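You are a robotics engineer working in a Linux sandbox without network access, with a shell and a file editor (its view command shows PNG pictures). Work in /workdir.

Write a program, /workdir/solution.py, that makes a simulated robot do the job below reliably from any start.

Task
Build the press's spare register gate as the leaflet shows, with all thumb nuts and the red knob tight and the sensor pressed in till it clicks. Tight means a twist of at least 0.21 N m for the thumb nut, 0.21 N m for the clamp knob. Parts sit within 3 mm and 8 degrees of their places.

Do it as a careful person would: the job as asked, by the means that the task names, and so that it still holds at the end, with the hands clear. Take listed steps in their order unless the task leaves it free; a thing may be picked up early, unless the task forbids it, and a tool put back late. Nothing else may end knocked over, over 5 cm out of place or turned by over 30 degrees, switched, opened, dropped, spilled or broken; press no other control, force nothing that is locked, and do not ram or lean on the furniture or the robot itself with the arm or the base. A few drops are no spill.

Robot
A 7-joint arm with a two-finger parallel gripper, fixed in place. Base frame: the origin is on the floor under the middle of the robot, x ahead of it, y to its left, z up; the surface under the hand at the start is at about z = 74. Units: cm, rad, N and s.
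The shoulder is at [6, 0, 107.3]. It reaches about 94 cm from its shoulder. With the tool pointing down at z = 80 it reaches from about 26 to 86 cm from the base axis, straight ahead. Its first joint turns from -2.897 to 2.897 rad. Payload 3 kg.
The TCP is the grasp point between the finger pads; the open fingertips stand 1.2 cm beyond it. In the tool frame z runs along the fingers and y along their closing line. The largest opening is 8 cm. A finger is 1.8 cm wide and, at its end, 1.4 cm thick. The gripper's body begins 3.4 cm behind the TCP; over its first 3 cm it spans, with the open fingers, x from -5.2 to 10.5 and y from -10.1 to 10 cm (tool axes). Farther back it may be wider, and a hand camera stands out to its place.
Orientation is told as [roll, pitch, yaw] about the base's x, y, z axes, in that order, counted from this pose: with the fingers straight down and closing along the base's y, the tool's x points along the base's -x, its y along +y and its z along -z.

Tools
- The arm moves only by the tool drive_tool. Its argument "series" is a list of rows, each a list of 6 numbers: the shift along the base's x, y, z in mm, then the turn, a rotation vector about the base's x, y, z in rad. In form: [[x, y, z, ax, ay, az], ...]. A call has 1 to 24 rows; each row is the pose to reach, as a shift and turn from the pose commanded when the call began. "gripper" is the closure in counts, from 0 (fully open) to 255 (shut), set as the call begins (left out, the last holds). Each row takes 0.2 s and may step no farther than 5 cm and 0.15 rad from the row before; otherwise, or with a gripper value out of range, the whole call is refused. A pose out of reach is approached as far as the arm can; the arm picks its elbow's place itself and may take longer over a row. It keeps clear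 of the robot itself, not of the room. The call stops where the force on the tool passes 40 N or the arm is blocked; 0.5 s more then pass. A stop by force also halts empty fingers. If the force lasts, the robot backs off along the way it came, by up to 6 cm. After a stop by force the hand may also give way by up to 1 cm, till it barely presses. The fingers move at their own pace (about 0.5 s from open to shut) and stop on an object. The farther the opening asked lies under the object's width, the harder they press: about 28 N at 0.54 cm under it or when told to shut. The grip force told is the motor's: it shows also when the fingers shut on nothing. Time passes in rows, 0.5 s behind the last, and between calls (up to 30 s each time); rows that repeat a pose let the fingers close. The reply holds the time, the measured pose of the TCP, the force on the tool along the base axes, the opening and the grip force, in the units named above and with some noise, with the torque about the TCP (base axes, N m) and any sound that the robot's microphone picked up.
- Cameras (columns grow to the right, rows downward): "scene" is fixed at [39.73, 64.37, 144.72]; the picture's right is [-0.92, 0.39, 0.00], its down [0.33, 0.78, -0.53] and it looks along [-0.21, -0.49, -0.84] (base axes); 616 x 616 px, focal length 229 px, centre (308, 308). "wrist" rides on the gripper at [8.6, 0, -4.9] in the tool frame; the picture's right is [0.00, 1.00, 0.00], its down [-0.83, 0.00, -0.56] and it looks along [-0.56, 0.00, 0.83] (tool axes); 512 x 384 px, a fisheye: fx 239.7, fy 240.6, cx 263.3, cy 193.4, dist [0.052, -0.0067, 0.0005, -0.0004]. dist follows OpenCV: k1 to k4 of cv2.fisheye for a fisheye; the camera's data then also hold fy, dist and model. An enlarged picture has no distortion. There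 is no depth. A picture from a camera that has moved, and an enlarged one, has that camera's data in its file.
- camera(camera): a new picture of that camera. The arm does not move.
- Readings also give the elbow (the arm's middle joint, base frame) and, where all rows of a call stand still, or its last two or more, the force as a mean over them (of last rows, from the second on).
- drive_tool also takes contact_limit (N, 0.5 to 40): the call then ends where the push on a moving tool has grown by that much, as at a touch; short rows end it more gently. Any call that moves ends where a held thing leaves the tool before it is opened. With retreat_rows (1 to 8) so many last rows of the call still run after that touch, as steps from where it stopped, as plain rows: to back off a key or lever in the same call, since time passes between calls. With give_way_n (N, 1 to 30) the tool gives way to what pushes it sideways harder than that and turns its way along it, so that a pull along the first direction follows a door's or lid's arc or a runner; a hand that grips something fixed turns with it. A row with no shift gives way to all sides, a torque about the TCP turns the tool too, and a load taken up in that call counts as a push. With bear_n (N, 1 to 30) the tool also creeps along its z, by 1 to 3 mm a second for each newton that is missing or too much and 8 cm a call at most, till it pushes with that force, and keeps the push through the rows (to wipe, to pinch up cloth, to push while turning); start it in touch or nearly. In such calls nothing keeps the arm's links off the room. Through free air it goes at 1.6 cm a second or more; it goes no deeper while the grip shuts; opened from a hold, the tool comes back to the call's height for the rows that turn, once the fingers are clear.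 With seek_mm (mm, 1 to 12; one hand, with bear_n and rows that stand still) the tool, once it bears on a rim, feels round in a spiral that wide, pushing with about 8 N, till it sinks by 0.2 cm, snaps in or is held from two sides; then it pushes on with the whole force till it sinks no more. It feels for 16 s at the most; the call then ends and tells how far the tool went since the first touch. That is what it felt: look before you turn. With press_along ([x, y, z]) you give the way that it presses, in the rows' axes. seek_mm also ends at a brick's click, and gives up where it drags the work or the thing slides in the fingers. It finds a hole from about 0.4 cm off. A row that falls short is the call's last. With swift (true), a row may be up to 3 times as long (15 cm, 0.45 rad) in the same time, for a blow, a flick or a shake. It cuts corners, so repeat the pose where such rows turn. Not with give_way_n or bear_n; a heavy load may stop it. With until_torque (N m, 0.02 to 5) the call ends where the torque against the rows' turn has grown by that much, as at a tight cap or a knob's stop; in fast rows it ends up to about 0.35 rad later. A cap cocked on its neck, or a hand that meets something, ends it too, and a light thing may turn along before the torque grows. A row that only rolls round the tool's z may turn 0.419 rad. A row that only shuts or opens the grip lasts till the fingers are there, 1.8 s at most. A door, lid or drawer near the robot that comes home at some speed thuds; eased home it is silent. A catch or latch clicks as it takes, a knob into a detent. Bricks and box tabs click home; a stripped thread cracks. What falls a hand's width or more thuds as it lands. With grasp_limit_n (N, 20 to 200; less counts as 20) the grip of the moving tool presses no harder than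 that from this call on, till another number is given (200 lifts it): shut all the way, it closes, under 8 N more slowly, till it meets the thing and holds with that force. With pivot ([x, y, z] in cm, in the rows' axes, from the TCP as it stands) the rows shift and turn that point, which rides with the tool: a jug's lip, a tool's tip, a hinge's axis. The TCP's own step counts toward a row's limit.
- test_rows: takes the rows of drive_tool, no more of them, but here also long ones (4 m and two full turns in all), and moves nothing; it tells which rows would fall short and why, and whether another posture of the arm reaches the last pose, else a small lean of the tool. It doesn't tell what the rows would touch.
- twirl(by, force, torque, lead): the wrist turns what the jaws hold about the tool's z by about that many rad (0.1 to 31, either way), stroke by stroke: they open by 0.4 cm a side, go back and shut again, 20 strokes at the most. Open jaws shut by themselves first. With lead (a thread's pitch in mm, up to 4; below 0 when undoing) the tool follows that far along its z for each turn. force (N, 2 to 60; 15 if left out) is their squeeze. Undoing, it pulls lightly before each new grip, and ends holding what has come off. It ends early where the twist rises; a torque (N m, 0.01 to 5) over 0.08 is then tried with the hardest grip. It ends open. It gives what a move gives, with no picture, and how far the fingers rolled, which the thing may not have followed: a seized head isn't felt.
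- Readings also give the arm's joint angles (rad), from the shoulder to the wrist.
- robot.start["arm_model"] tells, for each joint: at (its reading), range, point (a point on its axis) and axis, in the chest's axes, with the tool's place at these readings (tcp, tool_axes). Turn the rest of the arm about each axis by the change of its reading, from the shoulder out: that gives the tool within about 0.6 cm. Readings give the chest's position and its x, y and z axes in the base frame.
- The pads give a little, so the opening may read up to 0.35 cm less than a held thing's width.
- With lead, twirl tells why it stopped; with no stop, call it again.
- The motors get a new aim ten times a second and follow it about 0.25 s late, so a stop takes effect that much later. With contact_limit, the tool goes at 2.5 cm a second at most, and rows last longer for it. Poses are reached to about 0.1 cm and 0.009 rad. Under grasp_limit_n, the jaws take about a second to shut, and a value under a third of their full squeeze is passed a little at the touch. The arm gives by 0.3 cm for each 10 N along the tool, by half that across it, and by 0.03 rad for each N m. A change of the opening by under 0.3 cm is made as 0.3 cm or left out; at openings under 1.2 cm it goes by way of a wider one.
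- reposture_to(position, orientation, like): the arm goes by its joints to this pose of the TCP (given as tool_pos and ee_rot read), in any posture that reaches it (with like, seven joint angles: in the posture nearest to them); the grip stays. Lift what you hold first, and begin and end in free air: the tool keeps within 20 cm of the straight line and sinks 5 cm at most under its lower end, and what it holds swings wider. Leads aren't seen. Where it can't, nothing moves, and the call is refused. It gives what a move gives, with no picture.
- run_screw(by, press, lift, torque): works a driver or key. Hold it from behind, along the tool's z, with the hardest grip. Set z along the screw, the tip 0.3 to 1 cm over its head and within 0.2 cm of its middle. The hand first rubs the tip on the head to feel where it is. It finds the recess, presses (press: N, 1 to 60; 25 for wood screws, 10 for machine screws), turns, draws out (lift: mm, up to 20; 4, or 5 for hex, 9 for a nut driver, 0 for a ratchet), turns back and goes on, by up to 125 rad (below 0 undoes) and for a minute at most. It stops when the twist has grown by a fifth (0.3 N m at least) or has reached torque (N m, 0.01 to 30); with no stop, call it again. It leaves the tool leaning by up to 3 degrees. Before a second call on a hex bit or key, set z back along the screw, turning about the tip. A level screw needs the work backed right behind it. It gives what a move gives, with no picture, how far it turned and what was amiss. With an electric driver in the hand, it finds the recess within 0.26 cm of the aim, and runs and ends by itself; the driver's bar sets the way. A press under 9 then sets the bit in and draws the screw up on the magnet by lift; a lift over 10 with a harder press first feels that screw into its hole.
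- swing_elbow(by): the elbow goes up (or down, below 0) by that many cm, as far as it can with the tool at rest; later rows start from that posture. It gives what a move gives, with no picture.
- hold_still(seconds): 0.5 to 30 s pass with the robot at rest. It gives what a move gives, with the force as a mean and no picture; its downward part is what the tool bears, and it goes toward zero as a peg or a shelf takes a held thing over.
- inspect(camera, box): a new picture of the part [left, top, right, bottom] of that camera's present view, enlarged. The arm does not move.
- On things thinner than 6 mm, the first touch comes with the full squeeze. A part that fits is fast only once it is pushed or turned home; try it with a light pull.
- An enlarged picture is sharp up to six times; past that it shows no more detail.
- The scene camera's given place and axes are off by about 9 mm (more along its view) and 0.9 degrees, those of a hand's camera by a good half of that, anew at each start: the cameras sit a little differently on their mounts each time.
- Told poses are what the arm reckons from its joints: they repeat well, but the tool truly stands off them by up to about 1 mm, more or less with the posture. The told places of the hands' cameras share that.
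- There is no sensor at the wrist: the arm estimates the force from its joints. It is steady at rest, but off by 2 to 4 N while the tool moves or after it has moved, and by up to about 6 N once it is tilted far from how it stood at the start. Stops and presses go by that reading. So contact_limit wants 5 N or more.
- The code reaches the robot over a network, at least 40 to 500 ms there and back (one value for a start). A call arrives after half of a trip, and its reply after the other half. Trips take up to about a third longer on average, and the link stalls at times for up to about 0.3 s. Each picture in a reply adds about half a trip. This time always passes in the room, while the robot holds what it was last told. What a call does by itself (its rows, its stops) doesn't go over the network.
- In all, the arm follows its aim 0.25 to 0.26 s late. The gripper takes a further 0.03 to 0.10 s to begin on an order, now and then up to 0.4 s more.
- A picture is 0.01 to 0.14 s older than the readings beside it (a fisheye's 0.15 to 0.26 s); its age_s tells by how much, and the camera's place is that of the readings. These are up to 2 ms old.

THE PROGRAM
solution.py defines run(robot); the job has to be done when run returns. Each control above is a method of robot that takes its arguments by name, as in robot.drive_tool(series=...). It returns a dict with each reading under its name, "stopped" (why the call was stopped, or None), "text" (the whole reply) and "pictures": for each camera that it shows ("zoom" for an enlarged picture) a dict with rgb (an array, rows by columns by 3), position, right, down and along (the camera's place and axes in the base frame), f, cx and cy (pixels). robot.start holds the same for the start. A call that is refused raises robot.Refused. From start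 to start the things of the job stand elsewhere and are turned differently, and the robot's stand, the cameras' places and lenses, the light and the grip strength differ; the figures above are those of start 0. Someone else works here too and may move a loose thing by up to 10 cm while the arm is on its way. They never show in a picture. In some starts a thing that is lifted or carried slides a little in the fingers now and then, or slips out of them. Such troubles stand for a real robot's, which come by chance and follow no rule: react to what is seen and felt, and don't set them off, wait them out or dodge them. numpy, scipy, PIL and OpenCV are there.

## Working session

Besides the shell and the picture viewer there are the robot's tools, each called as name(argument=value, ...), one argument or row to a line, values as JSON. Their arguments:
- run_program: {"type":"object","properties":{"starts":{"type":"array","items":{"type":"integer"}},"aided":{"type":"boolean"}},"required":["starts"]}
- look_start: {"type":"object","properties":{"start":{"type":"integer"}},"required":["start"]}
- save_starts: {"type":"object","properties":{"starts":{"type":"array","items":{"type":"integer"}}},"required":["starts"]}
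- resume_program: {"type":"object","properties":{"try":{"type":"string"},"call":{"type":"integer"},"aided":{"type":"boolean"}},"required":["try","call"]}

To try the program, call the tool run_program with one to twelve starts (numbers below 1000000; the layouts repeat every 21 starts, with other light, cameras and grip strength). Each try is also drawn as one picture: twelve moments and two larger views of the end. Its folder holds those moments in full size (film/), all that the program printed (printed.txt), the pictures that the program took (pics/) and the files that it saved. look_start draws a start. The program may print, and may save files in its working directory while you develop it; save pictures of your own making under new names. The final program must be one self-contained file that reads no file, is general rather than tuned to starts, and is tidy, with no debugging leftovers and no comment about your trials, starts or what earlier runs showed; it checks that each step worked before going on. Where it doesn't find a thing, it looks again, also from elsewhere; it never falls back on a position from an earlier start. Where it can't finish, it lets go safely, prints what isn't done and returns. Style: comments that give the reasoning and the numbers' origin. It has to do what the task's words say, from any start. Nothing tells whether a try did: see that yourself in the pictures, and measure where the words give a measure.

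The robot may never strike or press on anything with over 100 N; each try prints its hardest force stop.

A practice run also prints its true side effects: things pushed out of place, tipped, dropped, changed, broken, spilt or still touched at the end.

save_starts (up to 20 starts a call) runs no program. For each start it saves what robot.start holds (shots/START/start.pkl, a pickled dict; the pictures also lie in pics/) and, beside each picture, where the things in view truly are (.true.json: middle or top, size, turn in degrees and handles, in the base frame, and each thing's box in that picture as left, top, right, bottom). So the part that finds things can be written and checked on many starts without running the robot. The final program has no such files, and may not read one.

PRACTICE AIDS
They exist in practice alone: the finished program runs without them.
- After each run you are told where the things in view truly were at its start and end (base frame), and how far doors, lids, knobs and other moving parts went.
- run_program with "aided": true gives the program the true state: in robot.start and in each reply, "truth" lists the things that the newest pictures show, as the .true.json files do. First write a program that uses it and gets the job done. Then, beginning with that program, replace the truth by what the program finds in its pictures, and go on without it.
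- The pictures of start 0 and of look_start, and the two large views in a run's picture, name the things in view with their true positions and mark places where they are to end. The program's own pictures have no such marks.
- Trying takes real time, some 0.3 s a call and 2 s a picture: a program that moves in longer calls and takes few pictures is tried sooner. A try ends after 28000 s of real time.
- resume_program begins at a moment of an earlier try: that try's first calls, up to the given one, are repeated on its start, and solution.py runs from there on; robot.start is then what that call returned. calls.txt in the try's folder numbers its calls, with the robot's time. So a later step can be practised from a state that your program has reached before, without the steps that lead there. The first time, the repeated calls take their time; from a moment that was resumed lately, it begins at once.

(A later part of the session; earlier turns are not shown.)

```bash
cd /workdir && cat src/70_job.py src/90_dev.py; cat dev/build.sh dev/ex.sh dev/lg.sh dev/m.py dev/st.py dev/dv.py
```

```text
# ---------------------------------------------------------------- handling a part
class Handler(Surveyor):
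    def take(self, plan):
        """Measures the part from two heights on the way down, grips it and lifts it."""
        arm, scene, thing, grasp = self.arm, self.scene, plan.thing, plan.grasp
        blockers = scene.blockers(thing)
        self.travel(shift(z=10) @ thing.pose @ grasp)
        arm.set_opening(plan.width + 2 * PLAY)
        far = arm.picture(thing.middle, thing.shape.size / 2 + 3)
        pose, merit = scene.locate(thing.kind, thing.pose, [far], 1.0, blockers, 0.1)
        note("far", merit, between(thing.pose, pose))  # DEV
        if merit > 0.4:
            thing.pose = pose
            arm.glide(shift(z=2) @ pose @ grasp @ shift(z=-2), 2.0, rest=2)
            near = arm.picture(thing.middle, thing.shape.size / 2 + 1)
            windows = (0.25, 0.15, 0.08, 0.08)
            thing.pose = fit(thing.shape, pose, [far, near], np.array([0.3, 0.3, 0.05, 0.005, 0.005, 0.05]), windows, blockers)[0]
            merit = fit(thing.shape, thing.pose, [near], 0.03 * FLAT, windows[2:], blockers)[1]
            note("near", merit, between(pose, thing.pose), "low", apply(thing.pose, thing.shape.skin(0.5))[:, 2].min() - scene.bench)  # DEV
            show("take", [far, near], [thing])  # DEV
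        if merit < 0.4:
            scene.things.remove(thing)
            scene.ghosts.append(thing)
            raise Trouble(f"the {thing.kind.name} is not where it was")
        tool = thing.pose @ grasp
        arm.follow(line(arm.aim, tool @ shift(z=-2), 0.5) + line(tool @ shift(z=-2), tool, 0.4), contact_limit=7)
        note("down", arm.stopped, between(tool, arm.tool), arm.force)  # DEV
        if norm(between(tool, arm.tool)[:3]) > 0.3:
            raise Trouble(f"the hand met something on its way to the {thing.kind.name}")
        arm.set_opening(0)
        note("shut", arm.opening, plan.width, arm.force, arm.squeeze)  # DEV
        if not -0.45 < arm.opening - plan.width < 0.25:
            raise Trouble(f"the fingers did not shut on the {thing.kind.name} as they should")
        # The jaws centre and square the part; the rest of its pose in the hand is as measured.
        off = inv(arm.tool) @ tool
        self.held, self.width = thing, arm.opening
        self.grip = shift(off[0, 3], 0, off[2, 3]) @ turn(y=rotvec(off)[1]) @ inv(grasp)
        arm.rise(3, 0.8, rest=1)
        self.track()
        self.check_grip()

    def check_grip(self):
        """Measures how the part lies in the hand, as it may have slid; returns the picture."""
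        arm, thing = self.arm, self.held
        if arm.opening < self.width - 0.3:
            raise Trouble(f"the {thing.kind.name} slipped out of the hand")
        pic = arm.picture(thing.middle, min(thing.shape.size / 2 + 1.5, 7))
        pose, support = fit(thing.shape, thing.pose, [pic], np.array([0.1, 0.03, 0.1, 0.005, 0.03, 0.005]),
                            (0.3, 0.2, 0.1, 0.06, 0.06), self.scene.blockers(thing), arm.tool)
        note("in hand", support, between(self.grip @ shift(*thing.shape.middle), inv(arm.tool) @ pose @ shift(*thing.shape.middle)), arm.opening)  # DEV
        self.grip = inv(arm.tool) @ pose
        self.track()
        show("hand", [pic], [thing])  # DEV
        return pic

    def let_go(self, rise):
        arm = self.arm
        arm.set_opening(self.width + 0.1 + 2 * RELEASE)
        self.held = None
        arm.rise(rise, rest=2)

    def set_down(self, stage):
        """Sets the part down gently at the stage, or as near above it as the fingers allow."""
        arm, thing = self.arm, self.held
        price, spin = Planner(arm, self.scene, thing).place(stage, self.width, inv(self.grip), arm.tool)
        if price == np.inf:
            raise Trouble(f"there is no room to set the {thing.kind.name} down")
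        tool = stage @ spin @ inv(self.grip)
        self.travel(shift(z=2) @ tool)
        arm.glide(shift(z=-0.1) @ tool, 0.3, contact_limit=6)
        self.track()
        note("set down", arm.stopped, between(tool, arm.tool))  # DEV
        self.let_go(5)
        thing.pose = stage

    def lower(self, tool, gap):
        """Lowers the tool to within `gap` of that pose, feeling for the way in where the part meets a rim."""
        arm = self.arm
        for _ in range(3):
            free = arm.glide(shift(*arm.aim[:2, 3] - tool[:2, 3], -0.1) @ tool, 0.25, contact_limit=6)
            note("lowered", free, between(tool, arm.tool), arm.force)  # DEV
            if arm.tool[2, 3] - tool[2, 3] > gap:
                arm.drive([arm.aim] * 2, bear_n=7, seek_mm=2.5, press_along=[0, 0, -1])
                note("sought", arm.stopped, between(tool, arm.tool), arm.force)  # DEV
            if arm.tool[2, 3] - tool[2, 3] < gap:
                return self.track()
        raise Trouble(f"the {self.held.kind.name} does not go in")


# ---------------------------------------------------------------- the job
LEAD = 0.125 / (2 * np.pi)      # cm per rad, measured on the studs
THREAD = 0.85                   # how far over its seat a nut meets the thread


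class Job(Handler):
    def __init__(self, robot):
        super().__init__(robot)
        self.built = {}                 # seat's name: thing

    def carrier(self, seat):
        return self.scene.base if seat.on is None else self.built[seat.on]

    def goal(self, seat):
        return self.carrier(seat).pose @ seat.pose

    def insert(self, seat):
        arm, scene, thing, carrier = self.arm, self.scene, self.held, self.carrier(seat)
        planner = Planner(arm, scene, thing)
        if seat.kind in SCREWED:
            price, spin, stroke = planner.arc(self.goal(seat), self.width, inv(self.grip))
        else:
            price, spin = planner.place(self.goal(seat), self.width, inv(self.grip), arm.tool)
        if price == np.inf:
            raise Trouble(f"the {thing.kind.name} lies badly in the hand")
        self.travel(shift(z=seat.entry + 1.0) @ self.goal(seat) @ spin @ inv(self.grip))
        pics = [self.check_grip(), arm.picture()]
        # The seat is measured from where the part was, so that the camera's errors cancel.
        seen, support = fit(carrier.shape, carrier.pose, pics, np.array([0.1, 0.1, 0.05, 0.002, 0.002, 0.004]),
                            (0.25, 0.15, 0.08, 0.08), scene.blockers(carrier))
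        goal = seen @ seat.pose @ spin
        note("carrier", support, apply(inv(arm.tool) @ shift(*arm.tool[:3, 3]), goal[:3, 3] - (self.goal(seat) @ spin)[:3, 3]), between(carrier.pose, seen)[3:])  # DEV
        show("hover", pics, [thing, Thing(carrier.kind, seen)])  # DEV
        tool = goal @ inv(self.grip)
        arm.glide(shift(z=seat.entry + 0.25) @ tool, 0.3, rest=2)
        note("over rim", between(shift(z=seat.entry + 0.25) @ tool, arm.tool), arm.force)  # DEV
        if seat.kind in SCREWED:
            self.lower(shift(z=THREAD) @ tool, 0.12)
            arm.drive(arm.rolls(stroke), bear_n=6)
            self.track()
        else:
            self.lower(tool, 1.2 if seat.kind is SENSOR else 0.15)
        self.let_go(0 if seat.kind in SCREWED else 3)
        after = arm.picture(thing.middle, min(thing.shape.size / 2 + 2, 9))
        pose, support = fit(thing.shape, thing.pose, [after], np.array([0.15, 0.15, 0.05, 0.02, 0.02, 0.02]),
                            (0.3, 0.2, 0.1, 0.06), scene.blockers(thing))
        note("seated", support, between(goal, pose))  # DEV
        thing.pose = pose  # DEV
        show("seated", [after], [thing])  # DEV
        thing.pose, thing.seated, self.built[seat.name] = pose @ inv(spin), True, thing

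    def tighten(self, seat):
        """Runs the nut down stroke by stroke, in the arc that the towers leave free, until it is tight."""
        arm, thing = self.arm, self.built[seat.name]
        (_, _, z), _, width, _ = HOLDS[thing.kind][0]
        grasp = shift(z=z + 0.55) @ DOWN
        goal = self.goal(seat)
        price, spin, stroke = Planner(arm, self.scene, thing).arc(goal, width, grasp)
        if price == np.inf:
            raise Trouble(f"there is no room to turn the {seat.name}")
        start, height = goal @ spin @ grasp, thing.pose[2, 3] - goal[2, 3]
        if norm((arm.tool - start)[:2, 3]) > 0.5:
            arm.set_opening(width + 2 * PLAY)
            self.travel(shift(z=height) @ start)
        stops, unseen = 0, np.inf
        for _ in range(int(60 / stroke) + 8):
            back = polar(arm.aim)[3] - polar(start)[3]
            arm.follow(arm.rolls(back) + [shift(z=height) @ start], gripper=counts(width + 2 * PLAY))
            if stops or unseen > 12:
                pic = arm.picture(thing.middle, 3)
                thing.pose, support = fit(thing.shape, shift(z=height) @ goal, [pic], np.array([0.02, 0.02, 0.2, 0.01, 0.01, 0]),
                                          (0.3, 0.2, 0.1, 0.06))
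                note("nut", support, height, thing.pose[2, 3] - goal[2, 3], stroke)  # DEV
                show("nut", [pic], [thing])  # DEV
                height, unseen = max(thing.pose[2, 3] - goal[2, 3], 0), 0
            if stops == 3:
                break
            before = arm.tool
            arm.drive(arm.rolls(min(stroke, 0.8), 0.06) if stops else arm.rolls(stroke), gripper=255, until_torque=0.35)
            rolled = abs(between(before, arm.tool)[5])
            if arm.stopped: note("  stroke", rolled, arm.stopped[:50], arm.force, arm.opening)  # DEV
            stops = stops + 1 if arm.stopped else 0
            height, unseen = max(height - LEAD * rolled, 0), unseen + rolled
            start = shift(*0.3 * (arm.tool - start)[:2, 3]) @ start        # the stud pulls the hand to its axis
        arm.rise(3)
        if stops < 3 or height > 0.2:
            raise Trouble(f"the {seat.name} does not come tight")

    def press(self, seat):
        """Pushes the sensor home with the shut fingertips."""
        arm, thing = self.arm, self.built[seat.name]
        goal = self.goal(seat)
        grasp = shift(z=thing.shape.high[2] + 1.2) @ DOWN
        price, spin = Planner(arm, self.scene, thing).place(goal, 0, grasp, arm.tool)
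        tool = goal @ spin @ grasp
        arm.set_opening(0)
        self.travel(shift(z=2) @ tool)
        arm.glide(shift(z=-1.5) @ tool, 0.15, contact_limit=32)
        note("pressed", between(tool, arm.tool), arm.force, arm.text)  # DEV
        arm.glide(shift(z=3) @ tool, 1.0, rest=2)
        pic = arm.picture(thing.middle, 4)
        thing.pose, support = fit(thing.shape, goal, [pic], np.array([0.05, 0.05, 0.3, 0.01, 0.01, 0]), (0.5, 0.3, 0.1, 0.06), self.scene.blockers(thing))
        note("sensor", support, between(goal, thing.pose))  # DEV
        show("pressed", [pic], [thing])  # DEV

    def choose(self, seat):
        """The next move toward that seat."""
        arm, scene, goal = self.arm, self.scene, self.goal(seat)
        planners = [Planner(arm, scene, thing) for thing in scene.loose([seat.kind])]
        plan = min(filter(None, (p.carry(p.thing.pose, goal) for p in planners)), key=lambda p: p.price, default=None)
        if plan is None or plan.price > DETOUR:
            plan = next(filter(None, (p.detour(goal) for p in planners)), plan)
        # A part that lies on the base would be in the way, or be shut in by the rollers.
        for thing in scene.loose():
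            if scene.on_base(thing) and not (plan and plan.thing is thing):
                planner = Planner(arm, scene, thing)
                if away := planner.cheapest(thing.pose, planner.stages(table=False)):
                    return away
        if plan is None:
            raise Trouble(f"no way was found to take a {seat.kind.name}")
        return plan

    def install(self, seat):
        for _ in range(6):
            if seat.name in self.built:
                break
            plan = self.choose(seat)
            note("plan", plan.thing.kind.name, plan.price, plan.thing.middle, "pitch", np.degrees(np.arccos(-(plan.thing.pose @ plan.grasp)[2, 2])), plan.stage is not None and plan.stage[:3, 3])  # DEV
            self.take(plan)
            if plan.stage is None:
                self.insert(seat)
            else:
                self.set_down(plan.stage)
        if seat.kind in SCREWED:
            self.tighten(seat)
        if seat.kind is SENSOR:
            self.press(seat)

    def build(self):
        if self.scene is None:
            self.survey(self.find_base())
        for seat in SEATS:
            if seat.name not in self.built:
                checkpoint(self, seat.name)  # DEV
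                self.install(seat)


def run(robot):
    job = Job(robot)
    job = resumed(job)  # DEV
    job.build()


# ---- development only
import copyreg, io, os, pickle, time, glob
from PIL import Image
np.set_printoptions(suppress=True, linewidth=220, precision=3)
KINDS = {k.name: k for k in list(globals().values()) if isinstance(k, Kind)}
STATE = dict(calls=0, time=0.0, shown=0, t0=time.time())


def note(*a):
    print(f"[{STATE['calls']} {STATE['time']:.0f}s]", *[round(float(x), 3) if isinstance(x, (float, np.floating)) else x for x in a], flush=True)


def show(name, pics, things):
    ims = []
    for p in pics:
        im = p.rgb.copy()
        for t in things:
            P, _ = t.shape.outline(apply(inv(t.pose), p.eye), 4 / p.scale(t.middle))
            W = apply(t.pose, P)
            u = p.project(W[apply(inv(p.pose), W)[:, 2] > 1])
            u = np.round(u[p.inside(u)]).astype(int)
            im[u[:, 1], u[:, 0]] = (255, 0, 255)
        ims.append(im)
    Image.fromarray(np.hstack(ims)).save(f"v{STATE['calls']:03d}_{name}.jpg", quality=92)


class Counting:
    def __init__(self, robot):
        self.inner, self.start, self.Refused = robot, robot.start, robot.Refused

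    def __getattr__(self, name):
        def call(**k):
            r = getattr(self.inner, name)(**k)
            STATE["calls"] += 1
            STATE["time"] = r.get("time", STATE["time"])
            return r
        return call


class Saver(pickle.Pickler):
    def persistent_id(self, o):
        if isinstance(o, Kind): return ("kind", o.name)
        if isinstance(o, Shape): return ("shape", next(k.name for k in KINDS.values() if k.shape is o))
        if isinstance(o, Counting): return ("robot", "")
        if isinstance(o, type) and o.__name__ in ("Thing", "Scene", "Arm", "Job", "Plan", "Seat"): return ("class", o.__name__)


def checkpoint(job, name):
    note("=====", name, f"real {time.time() - STATE['t0']:.0f}s")
    with open(f"state{STATE['calls']:03d}.pkl", "wb") as f:
        Saver(f).dump((STATE["calls"], job))


_Job = Job


def load_job(path, robot):
    class Loader(pickle.Unpickler):
        def persistent_load(self, pid):
            return {"kind": lambda n: KINDS[n], "shape": lambda n: KINDS[n].shape, "robot": lambda n: robot,
                    "class": lambda n: globals()[n]}[pid[0]](pid[1])
    STATE["calls"], job = Loader(open(path, "rb")).load()
    return job


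def resumed(job):
    return job


_run = run


def run(robot):
    global resumed, Job
    robot = Counting(robot)
    if "arm_model" not in robot.start or robot.start.get("time", 0) > 0:
        job = load_job(open("/workdir/dev/resume.txt").read().strip(), robot)
        Job = lambda r: job
    try:
        _run(robot)
    except SystemExit:
        note("exit")
    except Exception:
        import traceback; print(traceback.format_exc()[-900:])
    print(f"real {time.time() - STATE['t0']:.0f}s")
    Job = _Job
#!/bin/bash
cd /workdir
if [ "$1" = final ]; then cat src/[0-8]*.py | grep -v '# DEV$' > solution.py; else cat src/[0-9]*.py > solution.py; fi
python -m py_compile solution.py && rm -rf __pycache__; wc -l solution.py
#!/bin/bash
cd /workdir; cat src/[0-9]*.py dev/$1.py > solution.py; python -m py_compile solution.py && rm -rf __pycache__
#!/bin/bash
# lg.sh run [pattern]
grep -E "${2:-.}" /workdir/runs/$1/printed.txt | sed -E 's/; the commanded pose.*(one|got)//; s/stopped in row [0-9]+: //; s/(\.[0-9][0-9])[0-9]/\1/g; s/ +/ /g; s/\[ /[/g; s/ \]/]/g; s/-0\.(00)? /0 /g; s/0\.(00)?([] ])/0\2/g; s/0\.([0-9])/.\1/g' | cut -c1-${3:-150}
import sys,numpy as np,cv2
from PIL import Image
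# m.py out cols scale files...
out,cols,sc=sys.argv[1],int(sys.argv[2]),float(sys.argv[3])
ims=[]
for f in sys.argv[4:]:
    i=np.array(Image.open(f).convert('RGB'))
    if sc!=1: i=cv2.resize(i,None,fx=sc,fy=sc,interpolation=cv2.INTER_AREA if sc<1 else cv2.INTER_CUBIC)
    i=np.ascontiguousarray(i)
    cv2.putText(i,f.split('/')[-1][:-4],(3,14),0,0.5,(255,0,255),1)
    ims.append(i)
H=max(i.shape[0] for i in ims);W=max(i.shape[1] for i in ims)
ims=[np.pad(i,((0,H-i.shape[0]),(0,W-i.shape[1]),(0,0))) for i in ims]
while len(ims)%cols: ims.append(ims[0]*0)
Image.fromarray(np.vstack([np.hstack(ims[r:r+cols]) for r in range(0,len(ims),cols)])).save(out)
exec(open('/workdir/dev/dv.py').read())
_s=open('/workdir/src/90_dev.py').read()
exec(_s[:_s.index('def resumed')])
import json, glob, sys, time, pickle, os
from PIL import Image
for f in sorted(glob.glob('/workdir/src/[0-8]*.py')): exec(compile(open(f).read(),f,'exec'))
np.set_printoptions(suppress=True,linewidth=200,precision=3)
def load(f):
    d=json.load(open(f[:-4]+'.json')); d['rgb']=np.array(Image.open(f).convert('RGB')); return d
def told_of(d):
    T=shift(*d["position"]); T[:3,:3]=Rotation.from_matrix(np.c_[d["right"],d["down"],d["along"]]).as_matrix(); return T
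def Pic(d,m): return Picture(d,told_of(d),m)
def note(*a): pass
def overlay(p,items,sc=1,step=0.1,col=(255,0,255)):
    im=cv2.resize(p.rgb,None,fx=sc,fy=sc,interpolation=cv2.INTER_CUBIC)
    for sh,T in items:
        P,_=sh.outline(apply(inv(T),p.eye),max(step,2.5/sc/p.scale(apply(T,sh.middle))))
        for u in (p.project(apply(T,P))+.5)*sc-.5:
            if 0<=u[0]<im.shape[1]-1 and 0<=u[1]<im.shape[0]-1: im[int(round(u[1])),int(round(u[0]))]=col
    return im
def sheet(ims,cols,f='/workdir/view/a.png'):
    H=max(i.shape[0] for i in ims);W=max(i.shape[1] for i in ims)
    ims=[np.pad(i,((0,H-i.shape[0]),(0,W-i.shape[1]),(0,0))) for i in ims]
    while len(ims)%cols: ims.append(ims[0]*0)
    Image.fromarray(np.vstack([np.hstack(ims[r:r+cols]) for r in range(0,len(ims),cols)])).save(f)
def crop(pics,shape,pose,txt='',size=220,extra=()):
    c=apply(pose,shape.middle)
    p=max(pics,key=lambda p:(p.inside(p.project(c),15) and apply(inv(p.pose),c)[2]>0)*p.scale(c))
    sc=max(1,min(4,size/(p.scale(c)*(shape.size+3))))
    im=overlay(p,[(shape,pose)]+list(extra),sc); u=(p.project(c)*sc).astype(int)
    im=np.pad(im,((size,size),(size,size),(0,0))); u=np.clip(u,0,im.shape[0]-2*size)
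    im=im[u[1]+size//2:u[1]+size//2+size,u[0]+size//2:u[0]+size//2+size].copy()
    cv2.putText(im,txt,(2,12),0,.42,(255,255,0)); return im
```

```bash
cd /workdir && ls runs | tail -8; ls runs/018_start8 | head -80; dev/lg.sh 018_start8 | tail -40; ls view shots | head -60
```

```text
012_start8
013_start8
014_start8
015_start8
016_start8
017_start8
018_start1
018_start8
calls.txt
film
film.png
pics
printed.txt
solution.py
state026.pkl
state044.pkl
state119.pkl
state257.pkl
state275.pkl
state292.pkl
state309.pkl
state326.pkl
state343.pkl
state360.pkl
state378.pkl
state397.pkl
state416.pkl
v032_take.jpg
v036_hand.jpg
v038_hand.jpg
v039_hover.jpg
v044_seated.jpg
v049_take.jpg
v053_hand.jpg
v056_hand.jpg
v057_hover.jpg
v063_seated.jpg
v065_nut.jpg
v082_nut.jpg
v099_nut.jpg
v112_nut.jpg
v115_nut.jpg
v118_nut.jpg
v124_take.jpg
v128_hand.jpg
v130_hand.jpg
v131_hover.jpg
v137_seated.jpg
v139_nut.jpg
v176_nut.jpg
v213_nut.jpg
v250_nut.jpg
v253_nut.jpg
v256_nut.jpg
v262_take.jpg
v266_hand.jpg
v268_hand.jpg
v269_hover.jpg
v275_seated.jpg
v280_take.jpg
v284_hand.jpg
v286_hand.jpg
v287_hover.jpg
v292_seated.jpg
v297_take.jpg
v301_hand.jpg
v303_hand.jpg
v304_hover.jpg
v309_seated.jpg
v314_take.jpg
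v318_hand.jpg
v320_hand.jpg
v321_hover.jpg
v326_seated.jpg
v331_take.jpg
v335_hand.jpg
v337_hand.jpg
v338_hover.jpg
v343_seated.jpg
v348_take.jpg
v352_hand.jpg
v354_hand.jpg
v355_hover.jpg
v360_seated.jpg
v365_take.jpg
v369_hand.jpg
v371_hand.jpg
v372_hover.jpg
[411 662s] lowered False [.02 .02 .18 0 0 0] [.6 .3 1.4]
[412 679s] sought None [-.18 -.05 .16 0 0 -.02] [3.6 .9 5.4]
[413 680s] lowered True [-.13 -.03 .13 0 0 0] [3.2 -.6 8.9]
[416 683s] seated .47 [-.27 .02 .14 0 0 0]
[416 683s] ===== right spring real 522s
[416 683s] plan pinch spring .67 [36.05 16.56 75.03] pitch 15.00 False
[419 690s] far .98 [.03 .03 0 0 0 -0]
[421 692s] near .99 [-.01 0 0 0 0 -0] low -.00
[422 695s] down None [-.01 0 .01 0 0 0] [1. -1.2 .6]
[423 696s] shut 1.5 1.6 [1.1 -1.2 .7] 37.9
[425 698s] in hand .97 [.03 .01 -.04 0 0 0] 1.5
[427 702s] in hand .95 [.01 0 0 0 0 -0] 1.5
[428 702s] carrier .72 [0 0 -0] [0 0 -0]
[429 704s] over rim [0 .02 .05 0 0 0] [-.4 -.9 -.6]
[430 706s] lowered True [.07 .03 .16 0 0 0] [1.1 -.9 3.6]
[431 723s] sought None [.19 .06 .16 0 0 -.02] [-2.1 1.5 3.5]
[432 724s] lowered False [.18 0 .18 0 0 0] [-.8 -.2 1.5]
[433 741s] sought None [-.17 .19 .18 0 0 -.01] [3.7 -2.8 6.5]
[434 742s] lowered False [-.17 .24 .20 0 0 0] [2.7 -2.2 .8]
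[435 759s] sought None [.06 -.13 .20 .01 0 0] [-.1 2.2 4.1]
Traceback (most recent call last):
 File "solution.py", line 1632, in run
 _run(robot)
 ~~~~^^^^^^^
 File "solution.py", line 1550, in run
 job.build()
 ~~~~~~~~~^^
 File "solution.py", line 1544, in build
 self.install(seat)
 ~~~~~~~~~~~~^^^^^^
 File "solution.py", line 1530, in install
 self.insert(seat)
 ~~~~~~~~~~~^^^^^^
 File "solution.py", line 1441, in insert
 self.lower(tool, 1.2 if seat.kind is SENSOR else .15)
 ~~~~~~~~~~^^^^^^^^^^^^^^^^^^^^^^^^^^^^^^^^^^^^^^^^^^^^
 File "solution.py", line 1397, in lower
 raise Trouble(f"the {self.held.kind.name} does not go in")
<run_path>.Trouble: the pinch spring does not go in
real 619s
shots:
0
1
10
11
12
13
14
15
16
17
18
19
2
3
4
5
6
7
8
9

view:
a.png
b.png
leaf.png
leaf2.png
m_scene.png
m_wrist.png
```

View /workdir/start0/pics/000_wrist.png

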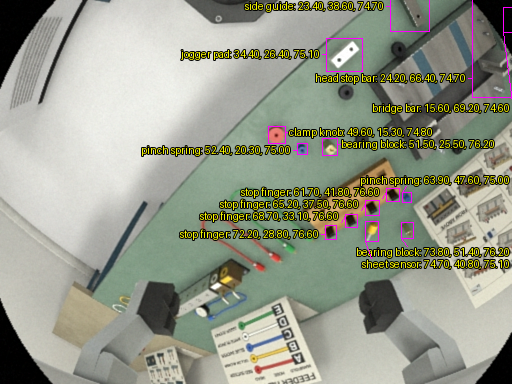

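View /workdir/view/leaf2.png

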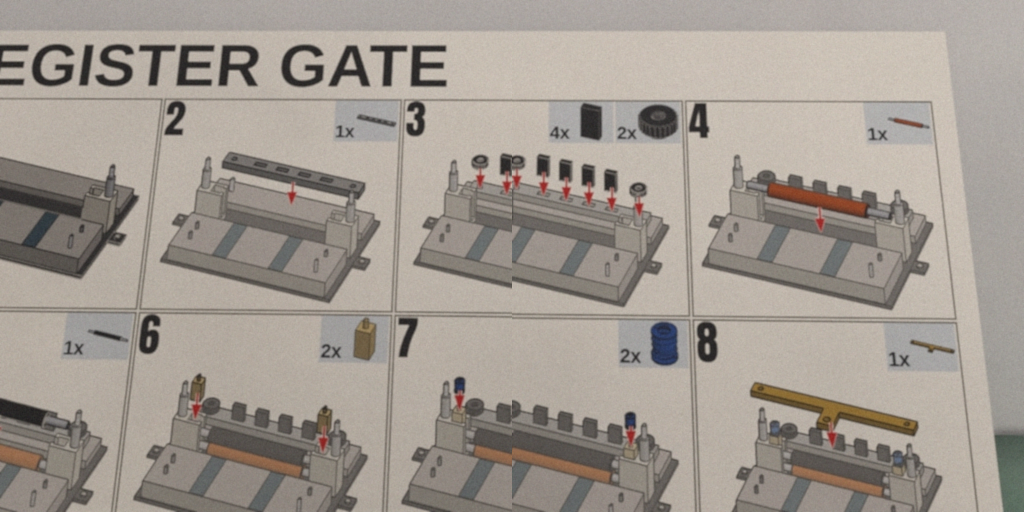

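```bash
cd /workdir && dev/lg.sh 018_start8 | sed -n '1,75p'
```

```text
[12 23s] calibrated [-.23 .45 .16] [37.13 44.25 74.03] .37 6
[26 44s] found leaflet [23.69 -1.21 .66] [.86 0 .5] .64
[26 44s] found rack [8.51 -3.11 .08] [0 0 1.] .98
[26 44s] found drive roller [-4.69 36.23 2.60] [-1. 0 0] .86
[26 44s] found pinch roller [-5.15 42.24 2.56] [-1. 0 -0] .92
[26 44s] found bridge bar [.98 29.47 -0] [0 0 1.] .92
[26 44s] found head stop bar [-5.78 18.65 .05] [0 0 1.] .80
[26 44s] found side guide [-2.5 -3.30 -.01] [0 0 1.] .92
[26 44s] found jogger pad [-16.50 -43.83 .02] [0 0 1.] .92
[26 44s] found sheet sensor [-7.67 -18.10 1.12] [-1. 0 -0] .62
[26 44s] found clamp knob [-1.41 -32.78 .02] [0 0 1.] .72
[26 44s] found pinch spring [-2.31 -18.86 0] [0 0 1.] 1.0
[26 44s] found pinch spring [-7.50 -4.87 .02] [0 0 1.] .89
[26 44s] found bearing block [14.39 -7.35 0] [0 0 1.] .80
[26 44s] found bearing block [-12.74 -17.43 .02] [0 0 1.] .67
[26 44s] found thumb nut [-14.42 -23.31 .02] [0 0 1.] .98
[26 44s] found thumb nut [-15.33 -11.64 .02] [0 0 1.] .91
[26 44s] found thumb nut [-18.36 -1.16 .01] [0 0 1.] .87
[26 44s] found thumb nut [25.44 -34.11 .01] [0 0 1.] .86
[26 44s] ===== head stop bar real 51s
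[26 44s] plan head stop bar 1.46 [19.86 53.39 74.79] pitch .06 False
[30 69s] far 1.0 [-.01 0 .02 0 0 0]
[32 71s] near .99 [0 0 0 0 0 0] low .05
[33 74s] down None [-.01 .01 0 0 0 0] [.6 -.3 .3]
[34 75s] shut 2.76 2.8 [.5 .2 .7] 37.8
[36 77s] in hand .98 [.01 .02 -.01 0 0 0] 2.76
[38 82s] in hand .99 [0 0 0 0 0 -0] 2.76
[39 82s] carrier .84 [-.01 .02 -.03] [0 0 -0]
[40 84s] over rim [-.01 .02 -.01 0 0 -0] [0 1.7 -2.6]
[41 87s] lowered False [.02 0 .07 0 0 -0] [.5 .5 -2.9]
[44 90s] seated .96 [.03 0 .05 0 0 -0]
[44 90s] ===== left bar nut real 77s
[44 90s] plan thumb nut .88 [43.36 17.56 74.84] pitch 0 False
[47 95s] far .79 [-.02 -.07 .03 0 0 -0]
[49 97s] near .75 [0 -.01 .03 0 0 -0] low .08
[50 100s] down None [-.02 -.02 0 0 0 -0] [.2 .8 1.3]
[51 101s] shut 2.69 2.8 [.2 1.1 1.2] 38.3
[53 102s] in hand .74 [-.01 .01 0 0 0 0] 2.69
[56 109s] in hand .79 [0 0 0 0 0 -0] 2.69
[57 109s] carrier .76 [-.03 -.01 -.06] [0 0 0]
[58 111s] over rim [.01 .01 0 0 0 -0] [.4 -.1 -.2]
[59 112s] lowered True [.01 .01 -.06 0 0 -0] [1.8 -.8 .7]
[63 117s] seated .71 [0 0 .75 0 0 -1.69]
[65 120s] nut .81 .81 .81 1.7
[82 155s] nut .85 .54 .54 1.7
[99 190s] nut .82 .27 .29 1.7
[110 214s] stroke .78 the torque grew by the amount as [1. 2.7 1.5] 2.67
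[112 216s] nut .74 .10 .16 1.7
[113 219s] stroke .27 the torque grew by the amount as [1. .3 .9] 2.65
[115 220s] nut .75 .16 .10 1.7
[116 223s] stroke .31 the torque grew by the amount as [1.5 -.8 -.8] 2.65
[118 224s] nut .75 .09 .09 1.7
[119 226s] ===== right bar nut real 174s
[119 226s] plan thumb nut 1.93 [34.48 25.18 74.84] pitch 0 False
[122 231s] far .83 [.04 -.03 .02 0 0 -0]
[124 232s] near .85 [.03 0 0 0 0 0] low .04
[125 236s] down None [-.02 -.02 0 0 0 -0] [.5 -.5 1.5]
[126 237s] shut 2.65 2.8 [.6 -.4 1.3] 37.5
[128 238s] in hand .73 [-.02 .01 -.01 0 0 0] 2.67
[130 243s] in hand .86 [0 0 0 0 0 0] 2.67
[131 243s] carrier .84 [-.03 .03 -.03] [0 0 -0]
[132 245s] over rim [0 0 .02 0 0 -0] [1.9 .2 -.6]
[133 246s] lowered True [.01 .03 -.06 0 0 -0] [2. 0 1.2]
[137 250s] seated .71 [.02 .04 .77 0 0 -.70]
[139 252s] nut .80 .80 .85 .7
[176 309s] nut .77 .59 .57 .7
[213 365s] nut .73 .31 .31 .7
[248 417s] stroke .41 the torque grew by the amount as [.6 2.3 1.5] 2.67
[250 418s] nut .81 .06 .12 .7
[251 420s] stroke .01 the torque grew by the amount as [-.3 .7 -.9] 2.69
[253 421s] nut .83 .12 .09 .7
[254 422s] stroke 0 the torque grew by the amount as [.5 -.6 -.8] 2.67
[256 424s] nut .84 .09 .08 .7
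[257 425s] ===== stop finger 1 real 308s
[257 425s] plan stop finger .05 [58.79 35.75 76.68] pitch .06 False
```

```bash
cd /workdir && dev/lg.sh 018_start1 | grep -A22 "left spring" | head -30; dev/lg.sh 018_start1 "in hand|=====|shut" | cut -c1-90 | head -50; ls runs/018_start1 | tail -8
```

```text
[379 657s] ===== left spring real 494s
[379 657s] plan pinch spring .24 [5.30 22.58 75.02] pitch 0 False
[382 663s] far 1.0 [.08 -.09 0 0 0 -0]
[384 665s] near .96 [-.01 -.02 .07 0 0 0] low .08
[385 668s] down None [.05 .04 0 0 0 -0] [-.1 .3 .5]
[386 670s] shut 1.5 1.6 [0 .2 .6] 35.4
[388 671s] in hand .31 [0 .01 -.01 0 0 0] 1.5
[390 676s] in hand .46 [-.02 .01 .02 0 0 -0] 1.5
[391 676s] carrier .71 [0 .04 0] [0 0 0]
[392 678s] over rim [.03 0 .02 0 0 -0] [0 .1 1.]
[393 680s] lowered False [.05 .05 .58 0 0 -0] [-.1 .3 2.1]
[394 698s] sought None [.11 -.09 .43 0 0 -.02] [-1.4 3.7 7.1]
[395 699s] lowered False [.14 -.14 .47 0 0 0] [-.8 2.1 2.6]
[396 716s] sought None [-.15 -.14 .39 0 0 .01] [3. -1.7 6.6]
[397 717s] lowered False [-.22 -.11 .41 0 0 -0] [2.5 .5 2.7]
[398 734s] sought None [.18 -.10 .41 0 0 -.02] [-3.9 5.3 6.4]
Traceback (most recent call last):
 File "solution.py", line 1632, in run
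 _run(robot)
 ~~~~^^^^^^^
 File "solution.py", line 1550, in run
 job.build()
 ~~~~~~~~~^^
[26 44s] ===== head stop bar real 51s
[33 73s] shut 2.79 2.8 [-.4 .3 1.7] 34.4
[35 75s] in hand .98 [0 -.05 .01 0 0 -0] 2.79
[37 80s] in hand .94 [0 0 0 0 0 -0] 2.79
[43 88s] ===== left bar nut real 78s
[50 100s] shut 2.7 2.8 [.8 -.6 .3] 35.0
[52 102s] in hand .77 [0 -.04 .02 0 0 -0] 2.7
[55 110s] in hand .78 [0 0 0 0 0 0] 2.7
[119 231s] ===== right bar nut real 181s
[126 242s] shut 2.64 2.8 [-.6 .5 2.5] 34.8
[128 244s] in hand .65 [-.06 -.01 .01 0 0 0] 2.64
[130 248s] in hand .89 [0 -.02 .01 0 0 -0] 2.64
[238 426s] ===== stop finger 1 real 311s
[245 439s] shut .75 .8 [-.6 .2 .7] 34.6
[247 441s] in hand .94 [-.07 -.04 -.04 0 0 -0] .75
[249 445s] in hand .96 [-.02 0 .01 0 0 -0] .75
[256 458s] ===== stop finger 2 real 338s
[263 469s] shut .75 .8 [.3 -.7 1.4] 34.8
[265 470s] in hand .94 [-.07 -.03 -.04 0 -.02 -0] .75
[267 474s] in hand .97 [-.02 -.01 .01 0 .01 -0] .75
[274 488s] ===== stop finger 3 real 365s
[281 498s] shut .75 .8 [-.3 .8 1.3] 35.4
[283 500s] in hand .97 [-.02 -.04 0 0 .01 -0] .75
[285 504s] in hand .97 [0 0 0 0 0 -0] .75
[291 511s] ===== stop finger 4 real 383s
[298 522s] shut .75 .8 [-1.1 .6 2.2] 34.8
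[300 524s] in hand .95 [-.08 -.04 0 0 0 -0] .75
[302 528s] in hand .97 [-.03 -.01 .02 0 0 -0] .75
[309 537s] ===== drive roller real 405s
[316 550s] shut 2.34 2.4 [.1 -.5 2.4] 35.4
[318 552s] in hand .84 [.04 -.04 -.05 0 0 -0] 2.34
[321 562s] in hand .87 [0 0 -.02 0 0 -0] 2.34
[327 572s] ===== pinch roller real 430s
[334 584s] shut 2.34 2.4 [-.9 -1.5 2.1] 35.2
[336 586s] in hand .86 [.01 -.05 -.05 0 0 -0] 2.34
[338 592s] in hand .79 [.02 0 -.04 0 0 -0] 2.34
[344 600s] ===== left block real 450s
[351 612s] shut 1.62 1.64 [-.2 -.3 1.3] 35.0
[353 613s] in hand .80 [-.04 -.04 -.04 0 0 -0] 1.62
[355 619s] in hand .78 [.03 0 -.03 0 -.01 0] 1.62
[361 626s] ===== right block real 469s
[368 637s] shut 1.62 1.64 [.8 .1 1.4] 35.1
[370 638s] in hand .83 [-.05 -.01 -.02 0 .01 -0] 1.62
[372 643s] in hand .66 [-.04 0 .02 0 0 0] 1.62
[379 657s] ===== left spring real 494s
[386 670s] shut 1.5 1.6 [0 .2 .6] 35.4
[388 671s] in hand .31 [0 .01 -.01 0 0 0] 1.5
[390 676s] in hand .46 [-.02 .01 .02 0 0 -0] 1.5
v370_hand.jpg
v372_hand.jpg
v373_hover.jpg
v379_seated.jpg
v384_take.jpg
v388_hand.jpg
v390_hand.jpg
v391_hover.jpg
```

```bash
cd /workdir && ls runs/018_start1/pics | tail -8; cd runs/018_start1; python ../../dev/m.py ../../view/a.png 2 0.75 v384_take.jpg v388_hand.jpg v390_hand.jpg ../018_start8/v425_hand.jpg
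```

```text
430_zoom.json
430_zoom.png
435_zoom.json
435_zoom.png
437_zoom.json
437_zoom.png
438_zoom.json
438_zoom.png
```

View /workdir/view/a.png

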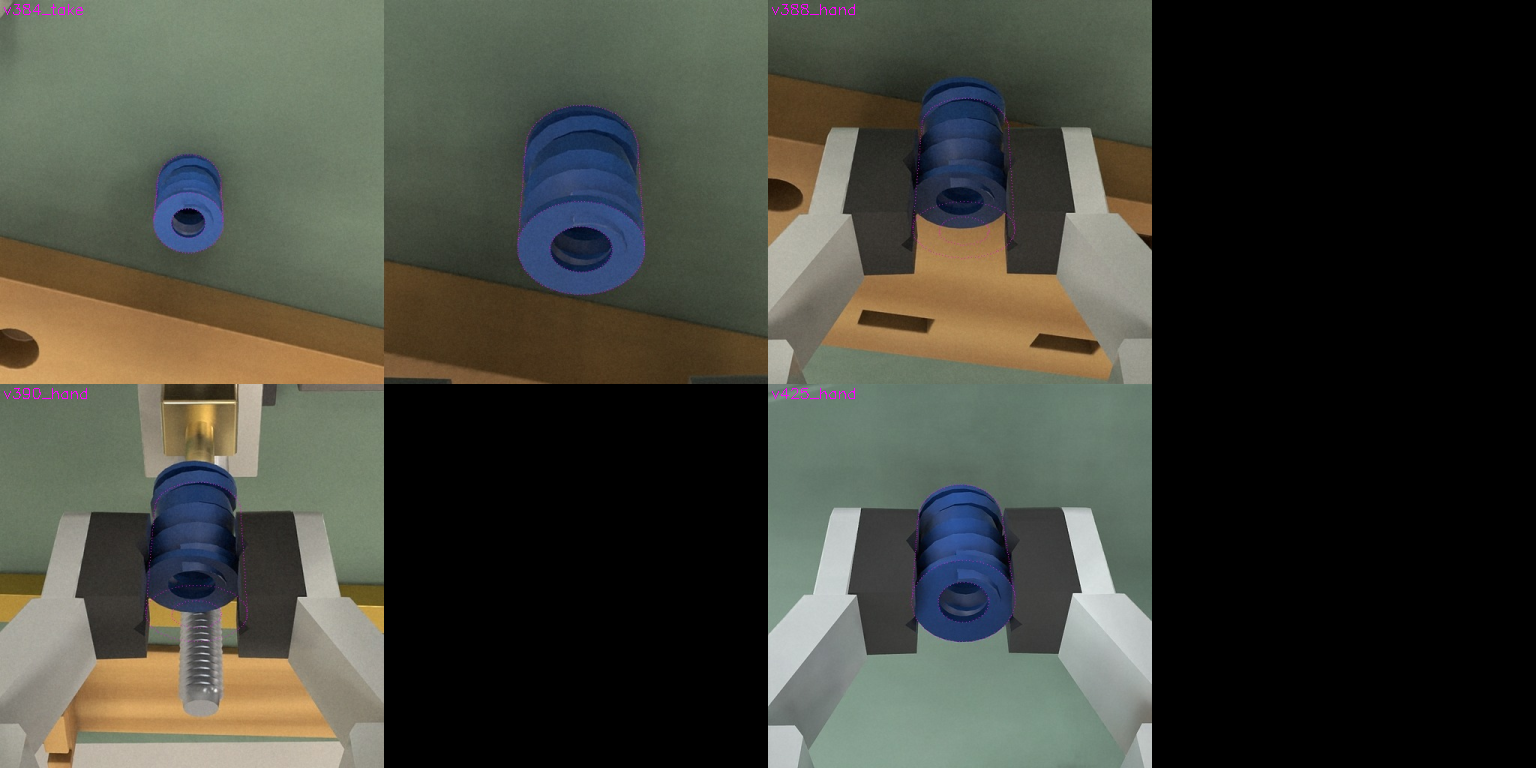

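```bash
cd /workdir && for r in 018_start8 018_start1; do dev/lg.sh $r "=====|lowered|sought|seated" 80 | sed -n '/stop finger 1/,/left spring/p' | sed -E 's/real.*//' ; done
```

```text
[257 425s] ===== stop finger 1 
[271 444s] lowered False [-.06 .08 1.12 0 0 0] [.3 .4 -1.]
[272 452s] sought it sank and bears again, or is held from two sides [-.11 -.01 
[275 455s] seated .89 [-.09 .08 -.09 .01 0 0]
[275 455s] ===== stop finger 2 
[289 474s] lowered True [-.07 .10 -.09 0 0 -0] [-1.7 2.4 -.4]
[292 477s] seated .88 [-.09 .10 -.11 0 0 -0]
[292 477s] ===== stop finger 3 
[306 497s] lowered True [-.04 .06 -.06 0 0 -0] [-.5 2.4 1.5]
[309 500s] seated .89 [0 .11 -.07 .01 -.01 0]
[309 500s] ===== stop finger 4 
[323 521s] lowered True [-.03 .11 -.07 0 0 0] [-1.4 2.8 -.5]
[326 524s] seated .90 [-.03 .14 -.08 0 0 -0]
[326 524s] ===== drive roller 
[340 550s] lowered True [.02 .01 -.01 0 0 0] [.9 0 -1.7]
[343 553s] seated .89 [.03 0 -.02 0 0 0]
[343 553s] ===== pinch roller 
[357 576s] lowered True [.04 -.01 -.08 0 0 -0] [-.1 -1.2 -2.3]
[360 579s] seated .90 [.03 0 -.11 0 0 0]
[360 579s] ===== left block 
[374 599s] lowered False [-.05 .05 .57 0 0 0] [1.8 2.6 -.8]
[375 604s] sought it sank and bears again, or is held from two sides [-.04 .21 0
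[378 607s] seated .79 [-.05 .14 -.01 -.01 0 -0]
[378 607s] ===== right block 
[394 637s] lowered True [-.04 .03 -.10 0 0 0] [-.3 2. -1.6]
[397 640s] seated .78 [-.02 0 -.11 0 0 0]
[397 640s] ===== left spring 
[238 426s] ===== stop finger 1 
[252 449s] lowered False [0 .09 1.12 0 0 -0] [-.6 -.4 2.1]
[253 456s] sought it sank and bears again, or is held from two sides [-.07 .18 -
[256 458s] seated .90 [-.10 .12 -.13 0 0 -0]
[256 458s] ===== stop finger 2 
[270 478s] lowered False [0 .11 1.13 0 0 0] [-1.4 -.4 2.7]
[271 485s] sought it sank and bears again, or is held from two sides [-.14 -.02 
[274 488s] seated .95 [-.07 .04 -.11 0 0 -0]
[274 488s] ===== stop finger 3 
[288 508s] lowered True [-.11 .04 -.09 0 0 0] [-.6 2.4 .9]
[291 511s] seated .88 [-.09 .12 -.11 .01 0 0]
[291 511s] ===== stop finger 4 
[305 532s] lowered False [.02 -.06 1.25 0 0 0] [.1 -.7 2.8]
[306 535s] sought it sank and bears again, or is held from two sides [-.10 .05 -
[309 537s] seated .95 [-.12 .09 -.12 0 0 0]
[309 537s] ===== drive roller 
[324 570s] lowered True [-.02 .02 -.02 0 0 -0] [-1.7 -.7 2.3]
[327 572s] seated .92 [-.01 0 0 0 0 -0]
[327 572s] ===== pinch roller 
[341 597s] lowered True [0 -.03 -.05 0 0 0] [-.6 .2 .6]
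[344 600s] seated .75 [-.02 -.02 -.06 0 0 -0]
[344 600s] ===== left block 
[358 624s] lowered False [.02 .06 .03 0 0 -0] [.1 -.6 1.8]
[361 626s] seated .76 [.07 0 .03 -.01 -.01 -0]
[361 626s] ===== right block 
[375 646s] lowered False [0 .05 1.47 0 0 -0] [-1.1 .1 2.5]
[376 654s] sought it sank and bears again, or is held from two sides [-.12 0 -.1
[379 657s] seated .83 [-.05 .06 -.17 .01 0 0]
[379 657s] ===== left spring 
```

```bash
cd /workdir/runs/018_start1; ls v24* v35*; python - <<'E'
from PIL import Image
import numpy as np
a=np.array(Image.open('v249_hand.jpg'))[60:400,120:400]; b=np.array(Image.open('v355_hand.jpg'))[40:380,120:400]; c=np.array(Image.open('v243_take.jpg'))[80:420,632:912]
Image.fromarray(np.hstack([a,b,c])).resize((1680,680),Image.BICUBIC).save('/workdir/view/a.png')
E
```

```text
v243_take.jpg
v247_hand.jpg
v249_hand.jpg
v353_hand.jpg
v355_hand.jpg
v356_hover.jpg
```

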